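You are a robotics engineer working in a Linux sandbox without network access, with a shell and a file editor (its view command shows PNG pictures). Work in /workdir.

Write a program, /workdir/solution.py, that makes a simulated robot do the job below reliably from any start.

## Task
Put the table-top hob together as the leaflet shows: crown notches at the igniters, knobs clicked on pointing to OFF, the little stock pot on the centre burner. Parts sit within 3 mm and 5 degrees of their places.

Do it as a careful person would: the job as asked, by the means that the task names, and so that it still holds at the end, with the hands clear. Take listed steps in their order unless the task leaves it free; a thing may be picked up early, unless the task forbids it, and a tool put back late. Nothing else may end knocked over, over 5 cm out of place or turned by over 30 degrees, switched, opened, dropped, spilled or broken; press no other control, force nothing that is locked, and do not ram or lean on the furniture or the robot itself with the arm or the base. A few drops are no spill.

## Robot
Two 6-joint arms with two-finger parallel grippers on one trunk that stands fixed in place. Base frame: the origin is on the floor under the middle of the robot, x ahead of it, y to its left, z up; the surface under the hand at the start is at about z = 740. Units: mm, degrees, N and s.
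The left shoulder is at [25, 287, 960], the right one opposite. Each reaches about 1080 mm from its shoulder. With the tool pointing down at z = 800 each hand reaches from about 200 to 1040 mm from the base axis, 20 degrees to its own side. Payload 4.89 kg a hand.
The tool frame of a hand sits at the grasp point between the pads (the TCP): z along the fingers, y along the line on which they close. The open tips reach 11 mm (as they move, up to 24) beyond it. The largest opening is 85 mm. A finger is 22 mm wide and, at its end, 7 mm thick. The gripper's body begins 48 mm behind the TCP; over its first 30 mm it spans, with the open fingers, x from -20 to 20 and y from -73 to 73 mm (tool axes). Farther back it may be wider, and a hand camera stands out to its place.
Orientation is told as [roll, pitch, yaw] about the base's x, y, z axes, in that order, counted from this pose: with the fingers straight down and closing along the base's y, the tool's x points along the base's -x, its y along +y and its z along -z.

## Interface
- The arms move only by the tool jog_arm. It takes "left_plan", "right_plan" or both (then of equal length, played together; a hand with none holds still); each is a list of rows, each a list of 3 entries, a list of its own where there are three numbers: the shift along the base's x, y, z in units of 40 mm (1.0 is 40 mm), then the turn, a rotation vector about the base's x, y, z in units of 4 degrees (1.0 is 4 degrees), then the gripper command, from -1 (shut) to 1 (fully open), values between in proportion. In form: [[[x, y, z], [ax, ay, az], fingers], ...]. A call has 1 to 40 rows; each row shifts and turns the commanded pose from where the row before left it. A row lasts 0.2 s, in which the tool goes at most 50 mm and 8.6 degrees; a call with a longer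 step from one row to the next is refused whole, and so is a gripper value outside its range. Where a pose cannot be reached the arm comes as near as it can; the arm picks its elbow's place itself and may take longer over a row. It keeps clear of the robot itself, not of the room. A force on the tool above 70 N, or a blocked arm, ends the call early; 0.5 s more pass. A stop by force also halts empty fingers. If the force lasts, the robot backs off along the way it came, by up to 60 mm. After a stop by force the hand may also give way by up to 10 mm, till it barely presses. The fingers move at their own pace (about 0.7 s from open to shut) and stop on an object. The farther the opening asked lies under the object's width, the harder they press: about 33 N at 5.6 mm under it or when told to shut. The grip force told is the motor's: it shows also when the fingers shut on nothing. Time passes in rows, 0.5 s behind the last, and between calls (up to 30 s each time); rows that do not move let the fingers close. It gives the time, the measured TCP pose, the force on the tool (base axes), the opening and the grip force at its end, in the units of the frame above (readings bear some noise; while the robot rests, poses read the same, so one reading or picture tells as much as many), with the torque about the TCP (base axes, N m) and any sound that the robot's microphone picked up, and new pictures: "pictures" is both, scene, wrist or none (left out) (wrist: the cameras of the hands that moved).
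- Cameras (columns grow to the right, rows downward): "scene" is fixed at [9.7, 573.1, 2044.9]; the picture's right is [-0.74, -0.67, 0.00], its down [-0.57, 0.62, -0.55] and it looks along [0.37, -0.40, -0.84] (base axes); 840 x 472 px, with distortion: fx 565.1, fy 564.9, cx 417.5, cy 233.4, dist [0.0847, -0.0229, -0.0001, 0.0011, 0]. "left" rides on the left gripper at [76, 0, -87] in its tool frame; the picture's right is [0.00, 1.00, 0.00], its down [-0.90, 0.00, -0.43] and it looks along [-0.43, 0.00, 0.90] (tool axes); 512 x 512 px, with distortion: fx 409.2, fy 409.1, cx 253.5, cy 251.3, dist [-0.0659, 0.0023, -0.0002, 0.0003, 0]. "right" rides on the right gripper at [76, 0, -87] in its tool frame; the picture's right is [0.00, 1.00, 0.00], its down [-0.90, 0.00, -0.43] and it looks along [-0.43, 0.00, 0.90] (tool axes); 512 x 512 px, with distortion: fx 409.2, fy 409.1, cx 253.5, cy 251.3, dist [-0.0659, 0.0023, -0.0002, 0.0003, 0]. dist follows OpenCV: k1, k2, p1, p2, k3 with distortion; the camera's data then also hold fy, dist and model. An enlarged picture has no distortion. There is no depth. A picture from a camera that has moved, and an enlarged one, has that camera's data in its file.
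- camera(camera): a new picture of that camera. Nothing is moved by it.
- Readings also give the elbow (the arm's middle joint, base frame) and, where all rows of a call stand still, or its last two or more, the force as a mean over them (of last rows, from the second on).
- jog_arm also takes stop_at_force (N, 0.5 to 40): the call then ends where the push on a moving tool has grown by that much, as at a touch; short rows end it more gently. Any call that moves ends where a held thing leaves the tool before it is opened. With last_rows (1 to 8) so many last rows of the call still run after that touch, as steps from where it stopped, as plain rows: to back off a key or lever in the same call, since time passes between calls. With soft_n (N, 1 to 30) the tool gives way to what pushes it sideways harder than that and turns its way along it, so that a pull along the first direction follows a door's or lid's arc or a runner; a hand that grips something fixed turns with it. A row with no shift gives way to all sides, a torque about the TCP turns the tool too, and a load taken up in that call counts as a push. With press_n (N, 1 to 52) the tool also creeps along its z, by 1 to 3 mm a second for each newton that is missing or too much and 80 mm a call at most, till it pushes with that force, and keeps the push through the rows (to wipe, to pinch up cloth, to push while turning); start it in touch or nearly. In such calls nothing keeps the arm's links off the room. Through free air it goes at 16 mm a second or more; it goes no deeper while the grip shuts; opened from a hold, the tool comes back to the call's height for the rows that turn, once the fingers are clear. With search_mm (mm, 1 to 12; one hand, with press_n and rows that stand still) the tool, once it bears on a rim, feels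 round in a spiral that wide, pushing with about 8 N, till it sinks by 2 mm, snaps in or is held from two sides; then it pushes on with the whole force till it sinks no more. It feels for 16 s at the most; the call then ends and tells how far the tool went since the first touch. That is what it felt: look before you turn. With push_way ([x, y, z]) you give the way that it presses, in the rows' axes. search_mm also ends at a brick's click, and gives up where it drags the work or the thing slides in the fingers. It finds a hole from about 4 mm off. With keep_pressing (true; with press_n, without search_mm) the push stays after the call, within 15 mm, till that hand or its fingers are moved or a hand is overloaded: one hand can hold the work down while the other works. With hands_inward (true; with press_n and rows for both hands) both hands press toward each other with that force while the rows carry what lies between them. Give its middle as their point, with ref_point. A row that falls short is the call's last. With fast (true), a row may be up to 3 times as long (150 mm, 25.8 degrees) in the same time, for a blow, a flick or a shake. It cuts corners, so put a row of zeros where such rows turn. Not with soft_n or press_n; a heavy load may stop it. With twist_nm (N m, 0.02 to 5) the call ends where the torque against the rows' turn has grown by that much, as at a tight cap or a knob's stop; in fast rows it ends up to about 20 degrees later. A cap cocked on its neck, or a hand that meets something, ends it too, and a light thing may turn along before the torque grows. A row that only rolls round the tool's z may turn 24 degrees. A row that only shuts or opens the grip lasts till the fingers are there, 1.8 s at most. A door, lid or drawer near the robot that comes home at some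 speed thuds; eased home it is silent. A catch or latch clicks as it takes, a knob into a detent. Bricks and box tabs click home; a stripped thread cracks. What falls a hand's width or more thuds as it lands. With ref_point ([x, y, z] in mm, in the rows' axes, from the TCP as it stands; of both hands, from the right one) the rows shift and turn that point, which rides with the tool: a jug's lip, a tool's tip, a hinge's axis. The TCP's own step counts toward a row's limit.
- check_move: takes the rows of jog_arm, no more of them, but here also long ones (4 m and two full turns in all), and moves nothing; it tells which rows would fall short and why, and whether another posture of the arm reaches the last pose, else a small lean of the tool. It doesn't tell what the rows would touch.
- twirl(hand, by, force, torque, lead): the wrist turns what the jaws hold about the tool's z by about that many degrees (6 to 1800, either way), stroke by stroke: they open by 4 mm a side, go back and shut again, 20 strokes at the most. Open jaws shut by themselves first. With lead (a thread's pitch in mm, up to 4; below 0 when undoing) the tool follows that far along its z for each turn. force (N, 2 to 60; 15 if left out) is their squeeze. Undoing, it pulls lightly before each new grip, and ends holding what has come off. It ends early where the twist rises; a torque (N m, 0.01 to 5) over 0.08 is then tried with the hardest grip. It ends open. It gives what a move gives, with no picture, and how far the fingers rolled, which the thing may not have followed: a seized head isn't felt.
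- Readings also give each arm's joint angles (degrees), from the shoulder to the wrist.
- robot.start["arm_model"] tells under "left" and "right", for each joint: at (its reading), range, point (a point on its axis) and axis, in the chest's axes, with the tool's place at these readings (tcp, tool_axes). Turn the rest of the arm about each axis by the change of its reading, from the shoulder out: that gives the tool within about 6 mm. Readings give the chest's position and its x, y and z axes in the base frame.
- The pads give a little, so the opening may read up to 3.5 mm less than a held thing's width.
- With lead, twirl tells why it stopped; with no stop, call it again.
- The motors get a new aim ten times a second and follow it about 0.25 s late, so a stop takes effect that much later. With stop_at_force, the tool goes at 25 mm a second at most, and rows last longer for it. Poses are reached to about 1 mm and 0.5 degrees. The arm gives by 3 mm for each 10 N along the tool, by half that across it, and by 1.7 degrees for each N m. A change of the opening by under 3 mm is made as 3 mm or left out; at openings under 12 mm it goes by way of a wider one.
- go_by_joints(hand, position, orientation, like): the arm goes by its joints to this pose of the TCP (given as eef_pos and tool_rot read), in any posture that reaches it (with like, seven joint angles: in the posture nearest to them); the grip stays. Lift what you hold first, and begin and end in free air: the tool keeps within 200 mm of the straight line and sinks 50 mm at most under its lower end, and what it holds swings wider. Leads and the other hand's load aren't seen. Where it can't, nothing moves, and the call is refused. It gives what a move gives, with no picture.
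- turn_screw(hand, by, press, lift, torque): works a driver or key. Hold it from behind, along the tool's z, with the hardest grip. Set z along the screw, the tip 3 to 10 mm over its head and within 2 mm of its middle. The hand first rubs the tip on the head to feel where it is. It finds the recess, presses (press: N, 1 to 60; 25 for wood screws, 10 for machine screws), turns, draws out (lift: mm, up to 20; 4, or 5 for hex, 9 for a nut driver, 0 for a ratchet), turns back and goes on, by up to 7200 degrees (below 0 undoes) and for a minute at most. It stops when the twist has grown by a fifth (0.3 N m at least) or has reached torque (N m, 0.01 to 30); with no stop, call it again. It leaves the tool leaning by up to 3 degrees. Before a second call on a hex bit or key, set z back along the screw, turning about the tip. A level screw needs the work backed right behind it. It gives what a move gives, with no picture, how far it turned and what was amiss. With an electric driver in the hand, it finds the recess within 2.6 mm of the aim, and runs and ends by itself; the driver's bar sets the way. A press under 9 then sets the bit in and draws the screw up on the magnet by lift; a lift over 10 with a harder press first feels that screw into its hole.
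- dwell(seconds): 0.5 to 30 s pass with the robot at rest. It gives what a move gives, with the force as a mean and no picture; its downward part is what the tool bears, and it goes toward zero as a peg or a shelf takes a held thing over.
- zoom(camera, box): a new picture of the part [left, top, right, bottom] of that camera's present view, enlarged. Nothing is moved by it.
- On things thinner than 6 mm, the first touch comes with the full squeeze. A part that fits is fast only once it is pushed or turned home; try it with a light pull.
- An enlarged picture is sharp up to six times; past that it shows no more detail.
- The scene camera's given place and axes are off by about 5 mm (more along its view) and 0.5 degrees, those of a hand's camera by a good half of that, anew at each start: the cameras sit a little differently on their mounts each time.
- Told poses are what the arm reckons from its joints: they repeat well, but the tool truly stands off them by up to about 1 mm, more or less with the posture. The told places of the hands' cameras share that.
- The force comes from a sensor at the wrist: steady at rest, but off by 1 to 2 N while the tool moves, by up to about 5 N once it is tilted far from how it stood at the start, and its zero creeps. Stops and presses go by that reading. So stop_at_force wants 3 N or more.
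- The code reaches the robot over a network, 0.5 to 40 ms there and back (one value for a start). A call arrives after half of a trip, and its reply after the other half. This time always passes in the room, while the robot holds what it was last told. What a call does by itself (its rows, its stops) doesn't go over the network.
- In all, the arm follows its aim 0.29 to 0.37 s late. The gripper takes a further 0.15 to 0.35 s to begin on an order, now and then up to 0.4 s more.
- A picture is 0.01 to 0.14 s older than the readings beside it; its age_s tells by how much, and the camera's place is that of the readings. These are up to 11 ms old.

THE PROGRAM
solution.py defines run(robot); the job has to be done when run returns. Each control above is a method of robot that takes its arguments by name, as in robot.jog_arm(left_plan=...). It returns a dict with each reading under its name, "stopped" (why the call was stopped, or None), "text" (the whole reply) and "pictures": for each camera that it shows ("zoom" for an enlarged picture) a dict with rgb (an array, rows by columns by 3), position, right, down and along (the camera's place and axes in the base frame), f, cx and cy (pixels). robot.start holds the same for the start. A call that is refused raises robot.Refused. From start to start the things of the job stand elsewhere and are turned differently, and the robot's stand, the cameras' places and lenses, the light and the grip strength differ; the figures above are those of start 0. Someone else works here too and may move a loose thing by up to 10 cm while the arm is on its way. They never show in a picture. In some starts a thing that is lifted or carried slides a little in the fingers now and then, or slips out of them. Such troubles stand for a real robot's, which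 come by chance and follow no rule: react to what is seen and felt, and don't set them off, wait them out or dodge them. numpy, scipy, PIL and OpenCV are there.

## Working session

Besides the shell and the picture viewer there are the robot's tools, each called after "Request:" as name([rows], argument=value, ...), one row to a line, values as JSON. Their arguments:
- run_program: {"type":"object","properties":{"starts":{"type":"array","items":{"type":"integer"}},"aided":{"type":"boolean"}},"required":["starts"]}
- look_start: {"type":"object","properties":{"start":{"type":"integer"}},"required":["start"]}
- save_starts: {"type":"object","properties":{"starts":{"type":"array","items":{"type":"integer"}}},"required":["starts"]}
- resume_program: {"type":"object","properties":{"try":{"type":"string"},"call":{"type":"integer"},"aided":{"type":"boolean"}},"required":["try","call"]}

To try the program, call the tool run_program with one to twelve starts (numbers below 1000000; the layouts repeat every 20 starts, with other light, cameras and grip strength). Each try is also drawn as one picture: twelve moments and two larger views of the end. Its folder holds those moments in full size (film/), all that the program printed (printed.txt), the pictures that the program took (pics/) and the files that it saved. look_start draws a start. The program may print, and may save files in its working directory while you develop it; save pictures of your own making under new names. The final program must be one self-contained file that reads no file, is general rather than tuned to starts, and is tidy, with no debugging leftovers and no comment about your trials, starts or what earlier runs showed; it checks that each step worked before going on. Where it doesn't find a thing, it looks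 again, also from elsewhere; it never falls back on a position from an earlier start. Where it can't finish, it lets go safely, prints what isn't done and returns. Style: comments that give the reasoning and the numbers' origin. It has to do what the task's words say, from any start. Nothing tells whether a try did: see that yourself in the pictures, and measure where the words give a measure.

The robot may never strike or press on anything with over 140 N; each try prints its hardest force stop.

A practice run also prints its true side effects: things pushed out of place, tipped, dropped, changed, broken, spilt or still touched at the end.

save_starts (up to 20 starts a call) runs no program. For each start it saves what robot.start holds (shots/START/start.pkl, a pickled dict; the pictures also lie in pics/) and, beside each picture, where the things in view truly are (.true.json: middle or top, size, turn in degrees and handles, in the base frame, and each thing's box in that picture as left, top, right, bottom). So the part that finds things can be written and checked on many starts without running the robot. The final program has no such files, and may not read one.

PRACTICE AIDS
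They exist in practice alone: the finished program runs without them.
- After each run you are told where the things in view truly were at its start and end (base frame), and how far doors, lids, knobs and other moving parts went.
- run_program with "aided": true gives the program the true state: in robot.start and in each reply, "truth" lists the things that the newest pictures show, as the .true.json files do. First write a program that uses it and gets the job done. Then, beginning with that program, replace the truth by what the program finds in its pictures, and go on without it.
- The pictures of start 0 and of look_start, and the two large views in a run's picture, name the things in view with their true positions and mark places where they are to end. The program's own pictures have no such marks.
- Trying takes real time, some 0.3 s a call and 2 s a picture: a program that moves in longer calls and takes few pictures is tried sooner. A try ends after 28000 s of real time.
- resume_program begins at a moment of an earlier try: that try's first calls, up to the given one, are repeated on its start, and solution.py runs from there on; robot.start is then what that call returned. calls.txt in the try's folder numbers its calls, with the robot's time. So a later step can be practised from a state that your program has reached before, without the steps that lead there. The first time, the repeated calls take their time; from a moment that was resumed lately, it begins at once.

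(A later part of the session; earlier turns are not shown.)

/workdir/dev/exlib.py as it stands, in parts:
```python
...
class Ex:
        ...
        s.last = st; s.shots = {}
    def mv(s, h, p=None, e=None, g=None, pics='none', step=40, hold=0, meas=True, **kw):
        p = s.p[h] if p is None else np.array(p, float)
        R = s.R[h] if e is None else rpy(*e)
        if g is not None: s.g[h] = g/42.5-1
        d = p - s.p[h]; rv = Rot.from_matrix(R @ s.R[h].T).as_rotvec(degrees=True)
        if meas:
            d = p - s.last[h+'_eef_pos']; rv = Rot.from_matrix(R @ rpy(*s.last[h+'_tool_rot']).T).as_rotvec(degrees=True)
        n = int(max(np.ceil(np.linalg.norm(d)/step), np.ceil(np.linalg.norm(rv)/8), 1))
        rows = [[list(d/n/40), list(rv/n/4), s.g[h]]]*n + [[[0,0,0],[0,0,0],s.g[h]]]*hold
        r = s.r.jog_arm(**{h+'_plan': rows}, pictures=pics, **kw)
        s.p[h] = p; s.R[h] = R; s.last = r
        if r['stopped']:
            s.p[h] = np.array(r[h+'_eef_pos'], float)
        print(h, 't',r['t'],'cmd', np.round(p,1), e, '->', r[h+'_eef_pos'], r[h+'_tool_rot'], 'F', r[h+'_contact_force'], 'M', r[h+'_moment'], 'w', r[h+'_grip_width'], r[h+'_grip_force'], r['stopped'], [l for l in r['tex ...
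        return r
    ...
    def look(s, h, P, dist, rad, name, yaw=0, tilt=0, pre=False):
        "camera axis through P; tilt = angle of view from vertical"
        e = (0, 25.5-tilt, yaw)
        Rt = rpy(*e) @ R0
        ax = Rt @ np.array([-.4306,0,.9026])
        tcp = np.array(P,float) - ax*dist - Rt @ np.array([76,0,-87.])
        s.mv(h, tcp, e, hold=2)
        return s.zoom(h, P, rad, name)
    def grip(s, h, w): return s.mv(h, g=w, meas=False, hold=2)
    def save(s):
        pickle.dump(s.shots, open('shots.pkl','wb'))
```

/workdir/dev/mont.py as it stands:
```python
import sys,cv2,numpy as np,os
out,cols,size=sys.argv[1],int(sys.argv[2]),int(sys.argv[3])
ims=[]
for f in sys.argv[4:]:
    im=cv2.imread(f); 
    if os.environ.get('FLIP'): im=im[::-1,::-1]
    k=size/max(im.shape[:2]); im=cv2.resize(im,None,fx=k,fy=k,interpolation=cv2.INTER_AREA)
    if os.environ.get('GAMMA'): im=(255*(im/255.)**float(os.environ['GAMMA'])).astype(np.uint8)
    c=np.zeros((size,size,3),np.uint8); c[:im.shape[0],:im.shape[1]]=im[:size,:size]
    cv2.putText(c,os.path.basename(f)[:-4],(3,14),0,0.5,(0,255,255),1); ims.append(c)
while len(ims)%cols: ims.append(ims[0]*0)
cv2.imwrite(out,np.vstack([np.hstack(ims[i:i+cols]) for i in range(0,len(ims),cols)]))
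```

```bash
cd /workdir; R=$(ls -d runs/* | tail -1); cut -c1-200 $R/printed.txt | sed -e 's/ M \[[^]]*\]//' | sed -n 2,48p;  FLIP=1 GAMMA=0.5 python3 dev/mont.py pics/m.png 3 512 $R/grip?.png
```

```text
left t 3.1 cmd [ 571.9   20.  1025.7] (0, 20.5, 0.0) -> [571.3, 20.1, 1025.8] [0.1, 20.6, 0.0] F [0.2, 0.2, -0.4] w 85.2 0.1 None []
left t 5.5 cmd [427.3  20.  981.7] (0, -19.5, 0.0) -> [427.8, 20.3, 981.7] [-0.4, -19.5, 0.0] F [-0.2, -0.6, 1.1] w 85.2 0.0 None []
left t 8.7 cmd [ 540.1  -41.1 1016.4] (0, 0.5, 72.0) -> [539.5, -40.8, 1016.4] [0.4, 0.4, 72.1] F [0.1, 0.0, -0.1] w 85.2 0.0 None []
left t 11.4 cmd [ 605.4  -25.4 1016.4] (0, 0.5, 135.0) -> [605.6, -25.8, 1016.2] [0.1, 0.3, 134.7] F [-0.2, -0.1, 0.3] w 85.2 0.1 None []
left t 14.8 cmd [491.4 -74.5 992.6] (0, -14.5, 54.0) -> [491.0, -74.4, 993.5] [-0.2, -14.4, 54.4] F [0.0, 0.4, 0.7] w 85.2 0.0 None []
left t 17.1 cmd [ 560.   20. 1000.] (0, 0, 0) -> [559.9, 20.1, 999.6] [-0.3, 0.0, -0.1] F [0.0, 0.1, 0.3] w 85.2 0.2 None []
left t 19.6 cmd [491.4 114.5 992.6] (0, -14.5, -54.0) -> [490.8, 114.9, 992.3] [0.4, -14.5, -54.1] F [0.6, -0.6, 0.3] w 85.2 0.1 None []
left t 22.6 cmd [ 589.2   77.3 1016.4] (0, 0.5, -117.0) -> [589.0, 77.0, 1017.2] [-0.4, 0.4, -116.8] F [-0.3, 0.1, 0.2] w 85.2 0.0 None []
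left t 25.6 cmd [ 555.7   25.9 1025.9] (0, 15.5, -54.0) -> [556.6, 25.7, 1025.8] [0.0, 15.5, -54.0] F [-0.2, 0.6, 0.1] w 85.2 0.0 None []
left t 28.5 cmd [ 500.  450. 1050.] (0, 0, 0) -> [499.0, 450.7, 1049.7] [-0.2, 0.2, 0.1] F [-0.1, -0.4, -0.2] w 85.2 0.1 None []
right t 32.2 cmd [ 571.9   20.  1025.7] (0, 20.5, 0.0) -> [571.0, 20.5, 1026.5] [-0.3, 20.5, -0.1] F [0.2, -1.1, -0.2] w 85.2 0.0 None []
right t 34.5 cmd [427.3  20.  981.7] (0, -19.5, 0.0) -> [428.0, 19.1, 981.6] [0.2, -19.6, -0.1] F [0.4, 0.1, 0.1] w 85.2 0.1 None []
right t 37.7 cmd [ 540.1   81.1 1016.4] (0, 0.5, -72.0) -> [540.1, 81.4, 1016.6] [-0.1, 0.4, -72.1] F [0.0, 0.0, -0.6] w 85.2 0.1 None []
right t 40.5 cmd [ 605.4   65.4 1016.4] (0, 0.5, -135.0) -> [605.3, 65.9, 1016.1] [0.0, 0.6, -134.9] F [0.1, 0.1, -0.7] w 85.2 0.1 None []
right t 43.8 cmd [491.4 114.5 992.6] (0, -14.5, -54.0) -> [491.0, 114.3, 992.5] [0.1, -14.4, -53.8] F [1.0, 0.7, 0.1] w 85.2 0.0 None []
right t 46.0 cmd [ 560.   20. 1000.] (0, 0, 0) -> [560.6, 19.1, 1000.6] [-0.1, -0.1, -0.1] F [0.3, -0.4, -0.6] w 85.2 0.2 None []
right t 48.4 cmd [491.4 -74.5 992.6] (0, -14.5, 54.0) -> [491.6, -74.4, 993.0] [0.1, -14.4, 54.0] F [-0.5, 0.0, 0.1] w 85.2 0.1 None []
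right t 51.4 cmd [ 589.2  -37.3 1016.4] (0, 0.5, 117.0) -> [588.1, -37.5, 1016.1] [0.3, 0.4, 117.0] F [-0.2, 0.3, -0.5] w 85.2 0.0 None []
right t 54.4 cmd [ 555.7   14.1 1025.9] (0, 15.5, 54.0) -> [556.2, 13.7, 1026.7] [-0.1, 15.6, 54.0] F [1.3, 0.6, -0.8] w 85.2 0.0 None []
right t 57.5 cmd [ 500. -450. 1050.] (0, 0, 0) -> [499.4, -449.3, 1049.0] [0.0, 0.1, 0.2] F [1.0, -0.4, -1.2] w 85.2 0.1 None []
left t 59.8 cmd [600. 600. 820.] (0, 0, 0) -> [599.8, 600.6, 819.1] [0.1, 0.2, 0.0] F [0.0, -0.5, 0.7] w 85.2 0.1 None []
left t 60.6 cmd [600. 600. 820.] (0, 0, 0) -> [600.3, 599.9, 820.5] [0.2, 0.1, 0.0] F [0.0, -0.2, 0.0] w 85.2 0.0 None []
left t 61.5 cmd [600. 600. 820.] (0, 0, 0) -> [599.6, 600.5, 820.4] [-0.1, -0.3, 0.0] F [0.0, 0.0, 0.1] w 85.2 0.1 None []
left t 62.4 cmd [600. 600. 820.] (0, 0, 0) -> [600.5, 599.6, 819.3] [-0.1, -0.2, 0.0] F [0.0, 0.0, 0.1] w 85.2 0.0 None []
left t 63.2 cmd [600. 600. 820.] None -> [600.4, 599.6, 819.4] [-0.1, -0.3, 0.0] F [-0.1, -0.1, 0.2] w 85.2 0.0 None []
left t 64.1 cmd [600. 600. 820.] None -> [600.4, 599.6, 819.4] [-0.1, -0.3, 0.0] F [-0.2, 0.1, 0.2] w 85.2 0.0 None []
left t 65.0 cmd [600.3 600.  820. ] None -> [600.4, 599.6, 819.4] [-0.1, -0.3, 0.0] F [0.1, -0.1, 0.2] w 85.2 0.0 None []
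left t 65.8 cmd [600.6 600.  820. ] None -> [600.4, 599.6, 819.4] [-0.1, -0.3, 0.0] F [0.1, 0.1, 0.3] w 85.2 0.1 None []
left t 66.7 cmd [600.9 600.  820. ] None -> [600.4, 599.6, 819.4] [-0.1, -0.3, 0.0] F [-0.1, 0.0, 0.2] w 85.2 0.1 None []
left t 67.5 cmd [601.2 600.  820. ] None -> [601.3, 598.9, 819.7] [-0.1, -0.2, 0.0] F [-0.2, 0.1, 0.0] w 85.2 0.0 None []
left t 69.4 cmd [600.  600.  759.1] None -> [600.1, 600.2, 759.1] [0.2, 0.1, 0.0] F [0.2, -0.1, 0.1] w 85.2 0.1 None []
left t 71.6 cmd [600.  600.  746.1] None -> [600.1, 600.2, 750.9] [0.2, 0.1, 0.0] F [0.0, 0.1, 0.9] w 85.2 0.1 stopped in row 8 (left hand): the force on the tool changed by as mu
left t 72.5 cmd [600. 600. 780.] None -> [600.2, 600.3, 779.8] [-0.2, -0.2, 0.0] F [0.2, 0.2, 0.0] w 85.2 0.1 None []
left t 74.2 cmd [600.  600.  767.1] None -> [600.1, 600.1, 767.5] [0.1, 0.2, 0.0] F [0.3, -0.2, 0.4] w 60.4 0.0 None []
left t 76.2 cmd [600.  600.  754.1] None -> [600.3, 600.2, 758.8] [0.1, 0.2, 0.0] F [0.1, -0.2, 1.2] w 60.4 0.4 stopped in row 8 (left hand): the force on the tool changed by as m
left t 77.1 cmd [600. 600. 780.] None -> [599.6, 599.9, 779.5] [-0.3, -0.2, 0.0] F [0.5, 0.0, -0.1] w 60.4 0.1 None []
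left t 78.8 cmd [600.  600.  770.7] None -> [599.7, 599.6, 771.4] [0.1, 0.2, 0.0] F [0.1, 0.2, 0.4] w 40.4 0.0 None []
left t 81.1 cmd [600.  600.  757.7] None -> [599.9, 599.9, 762.4] [0.1, 0.2, 0.0] F [0.0, 0.0, 0.8] w 40.4 0.0 stopped in row 9 (left hand): the force on the tool changed by as m
left t 82.0 cmd [600. 600. 780.] None -> [600.1, 599.9, 779.3] [-0.3, -0.2, 0.0] F [0.0, 0.3, -0.2] w 40.4 0.1 None []
left t 83.7 cmd [600.  600.  772.3] None -> [600.1, 599.8, 773.3] [0.2, -0.1, 0.0] F [-0.1, -0.3, 0.3] w 20.4 0.0 None []
left t 86.0 cmd [600.  600.  759.3] None -> [599.5, 600.2, 764.0] [0.2, -0.1, 0.0] F [0.6, -0.1, 0.7] w 20.4 0.1 stopped in row 9 (left hand): the force on the tool changed by as m
left t 86.8 cmd [600. 600. 780.] None -> [600.9, 600.2, 779.9] [-0.2, 0.3, 0.0] F [0.2, 0.1, -0.2] w 20.4 0.1 None []
left t 88.5 cmd [600.  600.  772.2] None -> [599.3, 600.1, 772.8] [0.2, -0.1, 0.0] F [0.1, 0.0, 0.2] w 0.0 24.0 None []
left t 90.8 cmd [600.  600.  759.2] None -> [600.3, 599.8, 763.9] [0.2, -0.1, 0.0] F [0.2, 0.2, 0.7] w 0.0 23.8 stopped in row 9 (left hand): the force on the tool changed by as 
left t 91.6 cmd [600. 600. 780.] None -> [599.6, 600.7, 779.6] [-0.5, -0.1, 0.0] F [-0.2, 0.0, -0.2] w 0.0 23.8 None []
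left t 95.7 cmd [ 600.    0. 1050.] (0, 0, 0) -> [599.8, 0.0, 1049.9] [0.1, -0.1, 0.0] F [0.2, 0.0, -0.2] w 85.2 0.1 None []
right t 98.0 cmd [ 600. -400. 1050.] (0, 0, 60) -> [600.2, -400.3, 1049.7] [0.0, 0.1, 60.1] F [-0.6, -0.2, -0.3] w 85.2 0.2 None []
```

View /workdir/pics/m.png

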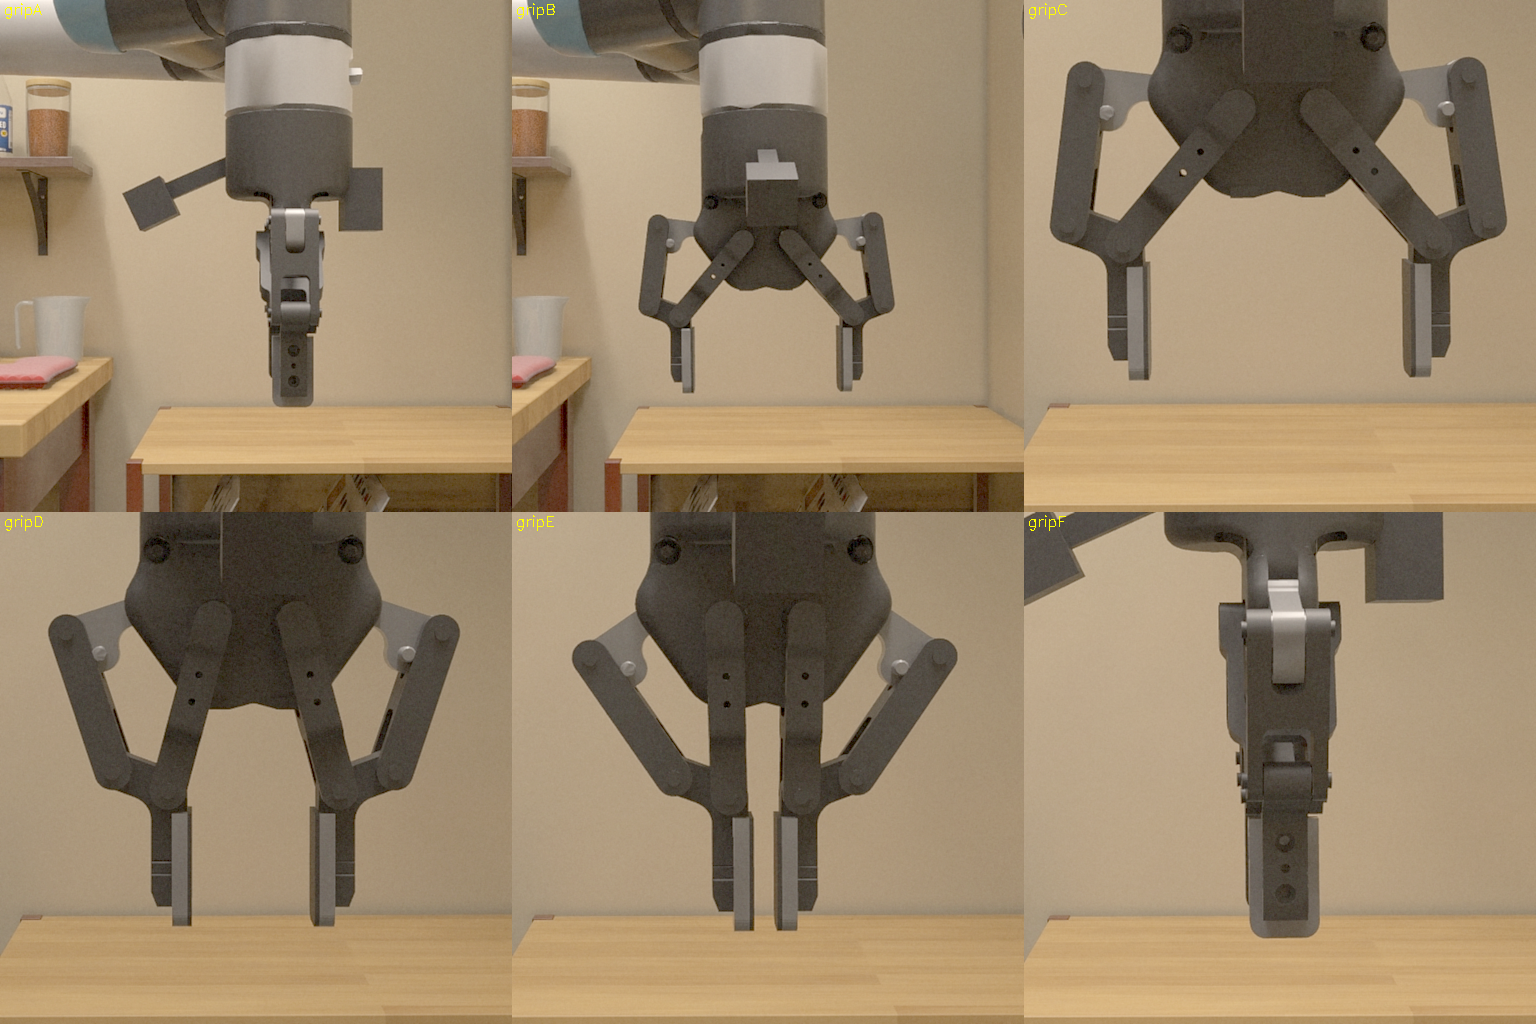

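```bash
cd /workdir; sed -i 's/meas=True, \*\*kw/meas=False, **kw/; s/r\[.stopped.\], \[l for/(r["stopped"] or "")[:30], [l[:60] for/; s/ .M., r\[h+._moment.\],/ "M", r[h+"_moment"],/' dev/exlib.py; cat > dev/e4.py <<'EOF'
def tip(w): return 11+np.sqrt(57.5**2-(w/2-5.6)**2)-44
def run(robot):
    x = Ex(robot)
    def show(h, name, P, ztip, w, yaw, rad, off=(0,0,0), op=14):
        o = 'left' if h=='right' else 'right'; sg = 1 if h=='left' else -1
        p = np.array([P[0],P[1],ztip+tip(w)])
        x.mv(h, [p[0],p[1],1000], (0,0,yaw), g=min(w+op,85))
        x.mv(h, p+[0,0,15]); x.mv(h, p, step=3, stop_at_force=5)
        r0 = x.grip(h, 0)
        x.mv(h, p+[0,0,20], step=5); r=x.mv(h, hold=3)
        print('##', name, 'w', r[h+'_grip_width'], r[h+'_grip_force'], 'F', r[h+'_contact_force'], r[h+'_moment'], r[h+'_tool_rot'])
        x.mv(h, [p[0],p[1],1000], step=25)
        x.mv(h, [600,sg*60,1000], step=25, hold=2)
        r = robot.camera(camera=h); x.shots[name+'_in'] = dict(r['pictures'][h], hand=h); cv2.imwrite(name+'_in.png', r['pictures'][h]['rgb'][...,::-1])
        C = np.array([600,sg*60,1000-tip(w)])+off
        x.mv(o, [600,-sg*300,1050], (0,0,sg*60))
        x.look(o, C, 330, rad, name+'_side', yaw=sg*90, tilt=90)
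        x.look(o, C, 330, rad, name+'_under', yaw=sg*90, tilt=108)
        x.mv(o, [600,-sg*350,1050], (0,0,sg*60))
        x.mv(h, [p[0],p[1],1000], step=25)
        x.mv(h, p+[0,0,10], step=25); x.mv(h, p-[0,0,2], step=3, stop_at_force=8)
        x.grip(h, min(w+op,85)); x.mv(h, [p[0],p[1],1000]); x.mv(h,[600,sg*350,1050],(0,0,-sg*60))
    show('right','small',[668,-424],760.5,42,90,35)
    show('right','med',[610,-313],760.5,51,90,38)
    show('right','scov',[695,-313],753,48,90,35)
    show('right','mcov',[507,-533],744,58,90,35)
    show('right','bez',[630,-535],742,44,90,35)
    show('right','knob',[465,-285],768,9,-13+90,35)
    show('left','inner',[710,436],756,33,-90,30)
    show('left','icov',[865,373],744,38,-90,30)
    show('left','big',[479+41,398],760.5,17,-90,62,(-41,0,0))
    show('left','ring',[615+40,394],752,20,-90,62,(-40,0,0))
    x.save()
EOF
cat dev/exlib.py dev/e4.py > solution.py
```

```text
(no output)
```

Request:
run_program(starts=[0])

```text
start 0: the program ran to its end; ended at 384 s after 210 calls; force stops 0; side effects: none; picture: runs/006_start0/film.png
truly, at the start (base frame, mm): table-top hob middle [555.0, 20.0, 781.0], turned -90.0 degrees; small burner crown middle [668.0, -424.0, 758.0], turned 157.0 degrees; small burner cover middle [695.0, -313.0, 755.0], turned -90.0 degrees; medium burner crown middle [610.0, -313.0, 758.0], turned 140.0 degrees; medium burner cover middle [507.0, -533.0, 746.0], turned -50.0 degrees; big burner crown middle [479.0, 398.0, 758.0], turned 68.0 degrees; ring burner cover middle [615.0, 394.0, 755.0], turned -92.0 degrees; inner burner crown middle [710.0, 436.0, 758.0], turned -92.0 degrees; inner burner cover middle [865.0, 373.0, 746.0], turned -109.0 degrees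; side grate middle [825.0, 217.0, 771.0], turned -90.0 degrees; ringed centre grate middle [825.0, -155.0, 771.0], turned -90.0 degrees; side grate middle [825.0, 42.0, 771.0], turned -90.0 degrees; knob bezel middle [523.0, -291.0, 753.0], turned -90.0 degrees; knob bezel middle [630.0, -535.0, 744.0], turned 173.0 degrees; knob bezel middle [398.0, -289.0, 750.0], turned -7.0 degrees; little stock pot middle [880.0, -408.0, 803.0], turned -93.0 degrees
truly, at the end (base frame, mm): table-top hob middle [555.0, 20.0, 781.0], turned -90.0 degrees; small burner crown middle [668.0, -424.0, 758.0], turned 157.0 degrees; small burner cover middle [696.0, -313.0, 755.0], turned -90.0 degrees; medium burner crown middle [610.0, -313.0, 758.0], turned 140.0 degrees; medium burner cover middle [507.0, -533.0, 746.0], turned -50.0 degrees; big burner crown middle [480.0, 397.0, 758.0], turned 70.0 degrees; ring burner cover middle [616.0, 393.0, 755.0], turned -90.0 degrees; inner burner crown middle [710.0, 436.0, 758.0], turned -91.0 degrees; side grate middle [825.0, 217.0, 771.0], turned -90.0 degrees; ringed centre grate middle [825.0, -155.0, 771.0], turned -90.0 degrees; side grate middle [825.0, 42.0, 771.0], turned -90.0 degrees; knob bezel middle [523.0, -291.0, 753.0], turned -90.0 degrees; knob bezel middle [629.0, -535.0, 744.0], turned 173.0 degrees; knob bezel middle [398.0, -289.0, 750.0], turned -7.0 degrees; little stock pot middle [880.0, -408.0, 803.0], turned -93.0 degrees; brass control knob middle [465.0, -285.0, 764.0], turned -13.0 degrees
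] [0.0, 0.3, -89.5] F [0.1, 0.1, 0.5] M [-0.02, 0.03, 0.01] w 34.0 0.0  []
left t 351.4 cmd [655.  394.  776.3] None -> [654.7, 393.2, 777.1] [0.0, 0.3, -89.5] F [0.3, 0.1, 0.3] M [-0.03, 0.04, 0.02] w 34.0 0.1  []
left t 353.0 cmd [655.  394.  776.3] None -> [654.7, 393.2, 777.3] [-0.1, 0.3, -89.5] F [0.2, 0.6, 1.1] M [-0.13, 0.07, 0.0] w 22.0 33.0  []
left t 354.5 cmd [655.  394.  796.3] None -> [654.7, 393.0, 797.7] [-0.1, -0.1, -89.4] F [0.3, 0.2, -2.5] M [-0.04, -0.04, -0.01] w 22.0 32.3  []
left t 355.9 cmd [655.  394.  796.3] None -> [654.7, 393.0, 797.5] [-0.1, -0.1, -89.4] F [0.5, 0.5, -2.4] M [-0.07, -0.02, -0.01] w 22.0 32.6  []
## ring w 22.0 32.6 F [0.5, 0.5, -2.4] [-0.07, -0.02, -0.01] [-0.1, -0.1, -89.4]
left t 358.4 cmd [ 655.  394. 1000.] None -> [654.5, 393.3, 1000.6] [-0.1, -0.1, -89.4] F [0.2, 0.3, -2.4] M [-0.06, -0.05, -0.01] w 22.0 33.1  []
left t 362.3 cmd [ 600.   60. 1000.] None -> [599.9, 58.9, 1000.6] [-0.1, 0.0, -89.5] F [0.6, 0.4, -2.1] M [-0.07, 0.01, 0.02] w 22.0 32.8  []
right t 363.4 cmd [ 600. -300. 1050.] (0, 0, 60) -> [599.6, -299.8, 1050.1] [0.0, 0.0, 59.6] F [-0.4, -0.3, -0.7] M [0.06, -0.08, -0.01] w 23.2 0.1  []
right t 366.2 cmd [ 560.  -158.8 1006.8] (0, -64.5, 90) -> [560.0, -159.1, 1006.9] [0.7, -64.5, 89.2] F [-0.7, -1.7, 0.8] M [0.0, -0.07, -0.05] w 23.2 0.0  []
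right t 367.9 cmd [ 560.  -157.7  937.7] (0, -82.5, 90) -> [559.3, -157.3, 938.4] [1.9, -82.3, 88.0] F [0.0, -3.0, 2.9] M [-0.35, 0.0, 0.06] w 23.2 0.0  []
right t 370.9 cmd [ 600. -350. 1050.] (0, 0, 60) -> [599.6, -350.5, 1051.0] [-0.3, 0.0, 59.8] F [0.0, 0.4, -0.1] M [-0.05, 0.0, -0.02] w 23.2 0.0  []
left t 374.3 cmd [ 655.  394. 1000.] None -> [654.4, 393.9, 1000.5] [-0.1, -0.1, -89.5] F [0.4, 0.0, -2.4] M [0.01, -0.03, 0.01] w 22.0 33.0  []
left t 376.8 cmd [655.  394.  786.3] None -> [654.8, 393.4, 787.6] [0.0, 0.0, -89.5] F [0.2, 0.2, -2.0] M [-0.04, -0.05, 0.02] w 22.0 32.8  []
left t 378.2 cmd [655.  394.  774.3] None -> [655.2, 393.4, 777.2] [-0.2, 0.1, -89.4] F [-1.7, 0.1, 4.4] M [0.05, 0.09, 0.05] w 22.0 32.7  []
left t 380.3 cmd [655.  394.  774.3] None -> [655.2, 393.5, 777.4] [-0.1, 0.0, -89.4] F [0.3, -0.2, 0.5] M [0.01, 0.04, 0.01] w 33.6 0.1  []
left t 382.2 cmd [ 655.  394. 1000.] None -> [654.5, 393.5, 1000.8] [-0.1, 0.1, -89.4] F [0.5, 0.0, -0.1] M [-0.01, 0.08, 0.01] w 33.6 0.0  []
left t 383.6 cmd [ 600.  350. 1050.] (0, 0, -60) -> [599.6, 349.6, 1050.2] [-0.2, -0.1, -59.8] F [0.5, 0.3, -0.1] M [-0.04, 0.07, 0.0] w 33.6 0.0  []
```

```bash
cd /workdir; R=$(ls -d runs/* | tail -1); grep '##' $R/printed.txt;  FLIP=1 GAMMA=0.6 python3 dev/mont.py pics/m.png 5 380 $R/{small,med,scov,mcov,bez,knob,inner,icov,big,ring}_side.png $R/{small,med,scov,mcov,bez,knob,inner,icov,big,ring}_under.png
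```

```text
## small w 43.6 32.3 F [-0.1, -0.2, -2.4] [0.05, -0.02, -0.02] [0.1, -0.1, 89.8]
## med w 53.6 32.8 F [1.0, -0.2, -1.9] [0.02, 0.14, -0.02] [-0.1, 0.1, 89.8]
## scov w 48.0 32.7 F [0.1, -0.4, -2.3] [0.05, 0.02, -0.04] [0.0, 0.0, 90.0]
## mcov w 57.6 33.2 F [-0.3, -0.2, -2.9] [0.04, -0.05, -0.03] [0.0, -0.2, 89.8]
## bez w 45.6 33.1 F [-0.5, 0.7, -0.7] [-0.09, -0.09, -0.03] [0.1, 0.2, 89.9]
## knob w 10.0 32.6 F [0.1, -0.6, -1.5] [0.09, 0.01, -0.04] [-0.1, 0.0, 76.9]
## inner w 33.2 32.7 F [0.5, 0.1, -1.2] [-0.02, 0.08, 0.0] [-0.1, 0.0, -89.7]
## icov w 38.0 32.6 F [0.3, 0.2, -0.9] [-0.04, 0.04, 0.0] [0.0, 0.0, -89.7]
## big w 16.0 33.1 F [0.2, 0.5, -4.4] [-0.07, -0.13, 0.0] [0.2, 0.2, -89.6]
## ring w 22.0 32.6 F [0.5, 0.5, -2.4] [-0.07, -0.02, -0.01] [-0.1, -0.1, -89.4]
```

View /workdir/pics/m.png

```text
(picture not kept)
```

```bash
cd /workdir; ls runs dev; ls runs/006_start0 | head -50 | tr '\n' ' '; R=runs/006_start0; FLIP=1 GAMMA=0.7 python3 dev/mont.py pics/m.png 3 400 $R/{small,scov,bez,knob,big,ring}_in.png
```

```text
dev:
e1.py
e2.py
e3.py
e4.py
exlib.py
mont.py

runs:
002_start0
003_start0
004_start0
005_start0
006_start0
bez_in.png bez_side.png bez_under.png big_in.png big_side.png big_under.png calls.txt film film.png icov_in.png icov_side.png icov_under.png inner_in.png inner_side.png inner_under.png knob_in.png knob_side.png knob_under.png mcov_in.png mcov_side.png mcov_under.png med_in.png med_side.png med_under.png pics printed.txt ring_in.png ring_side.png ring_under.png scov_in.png scov_side.png scov_under.png shots.pkl small_in.png small_side.png small_under.png solution.py 
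```

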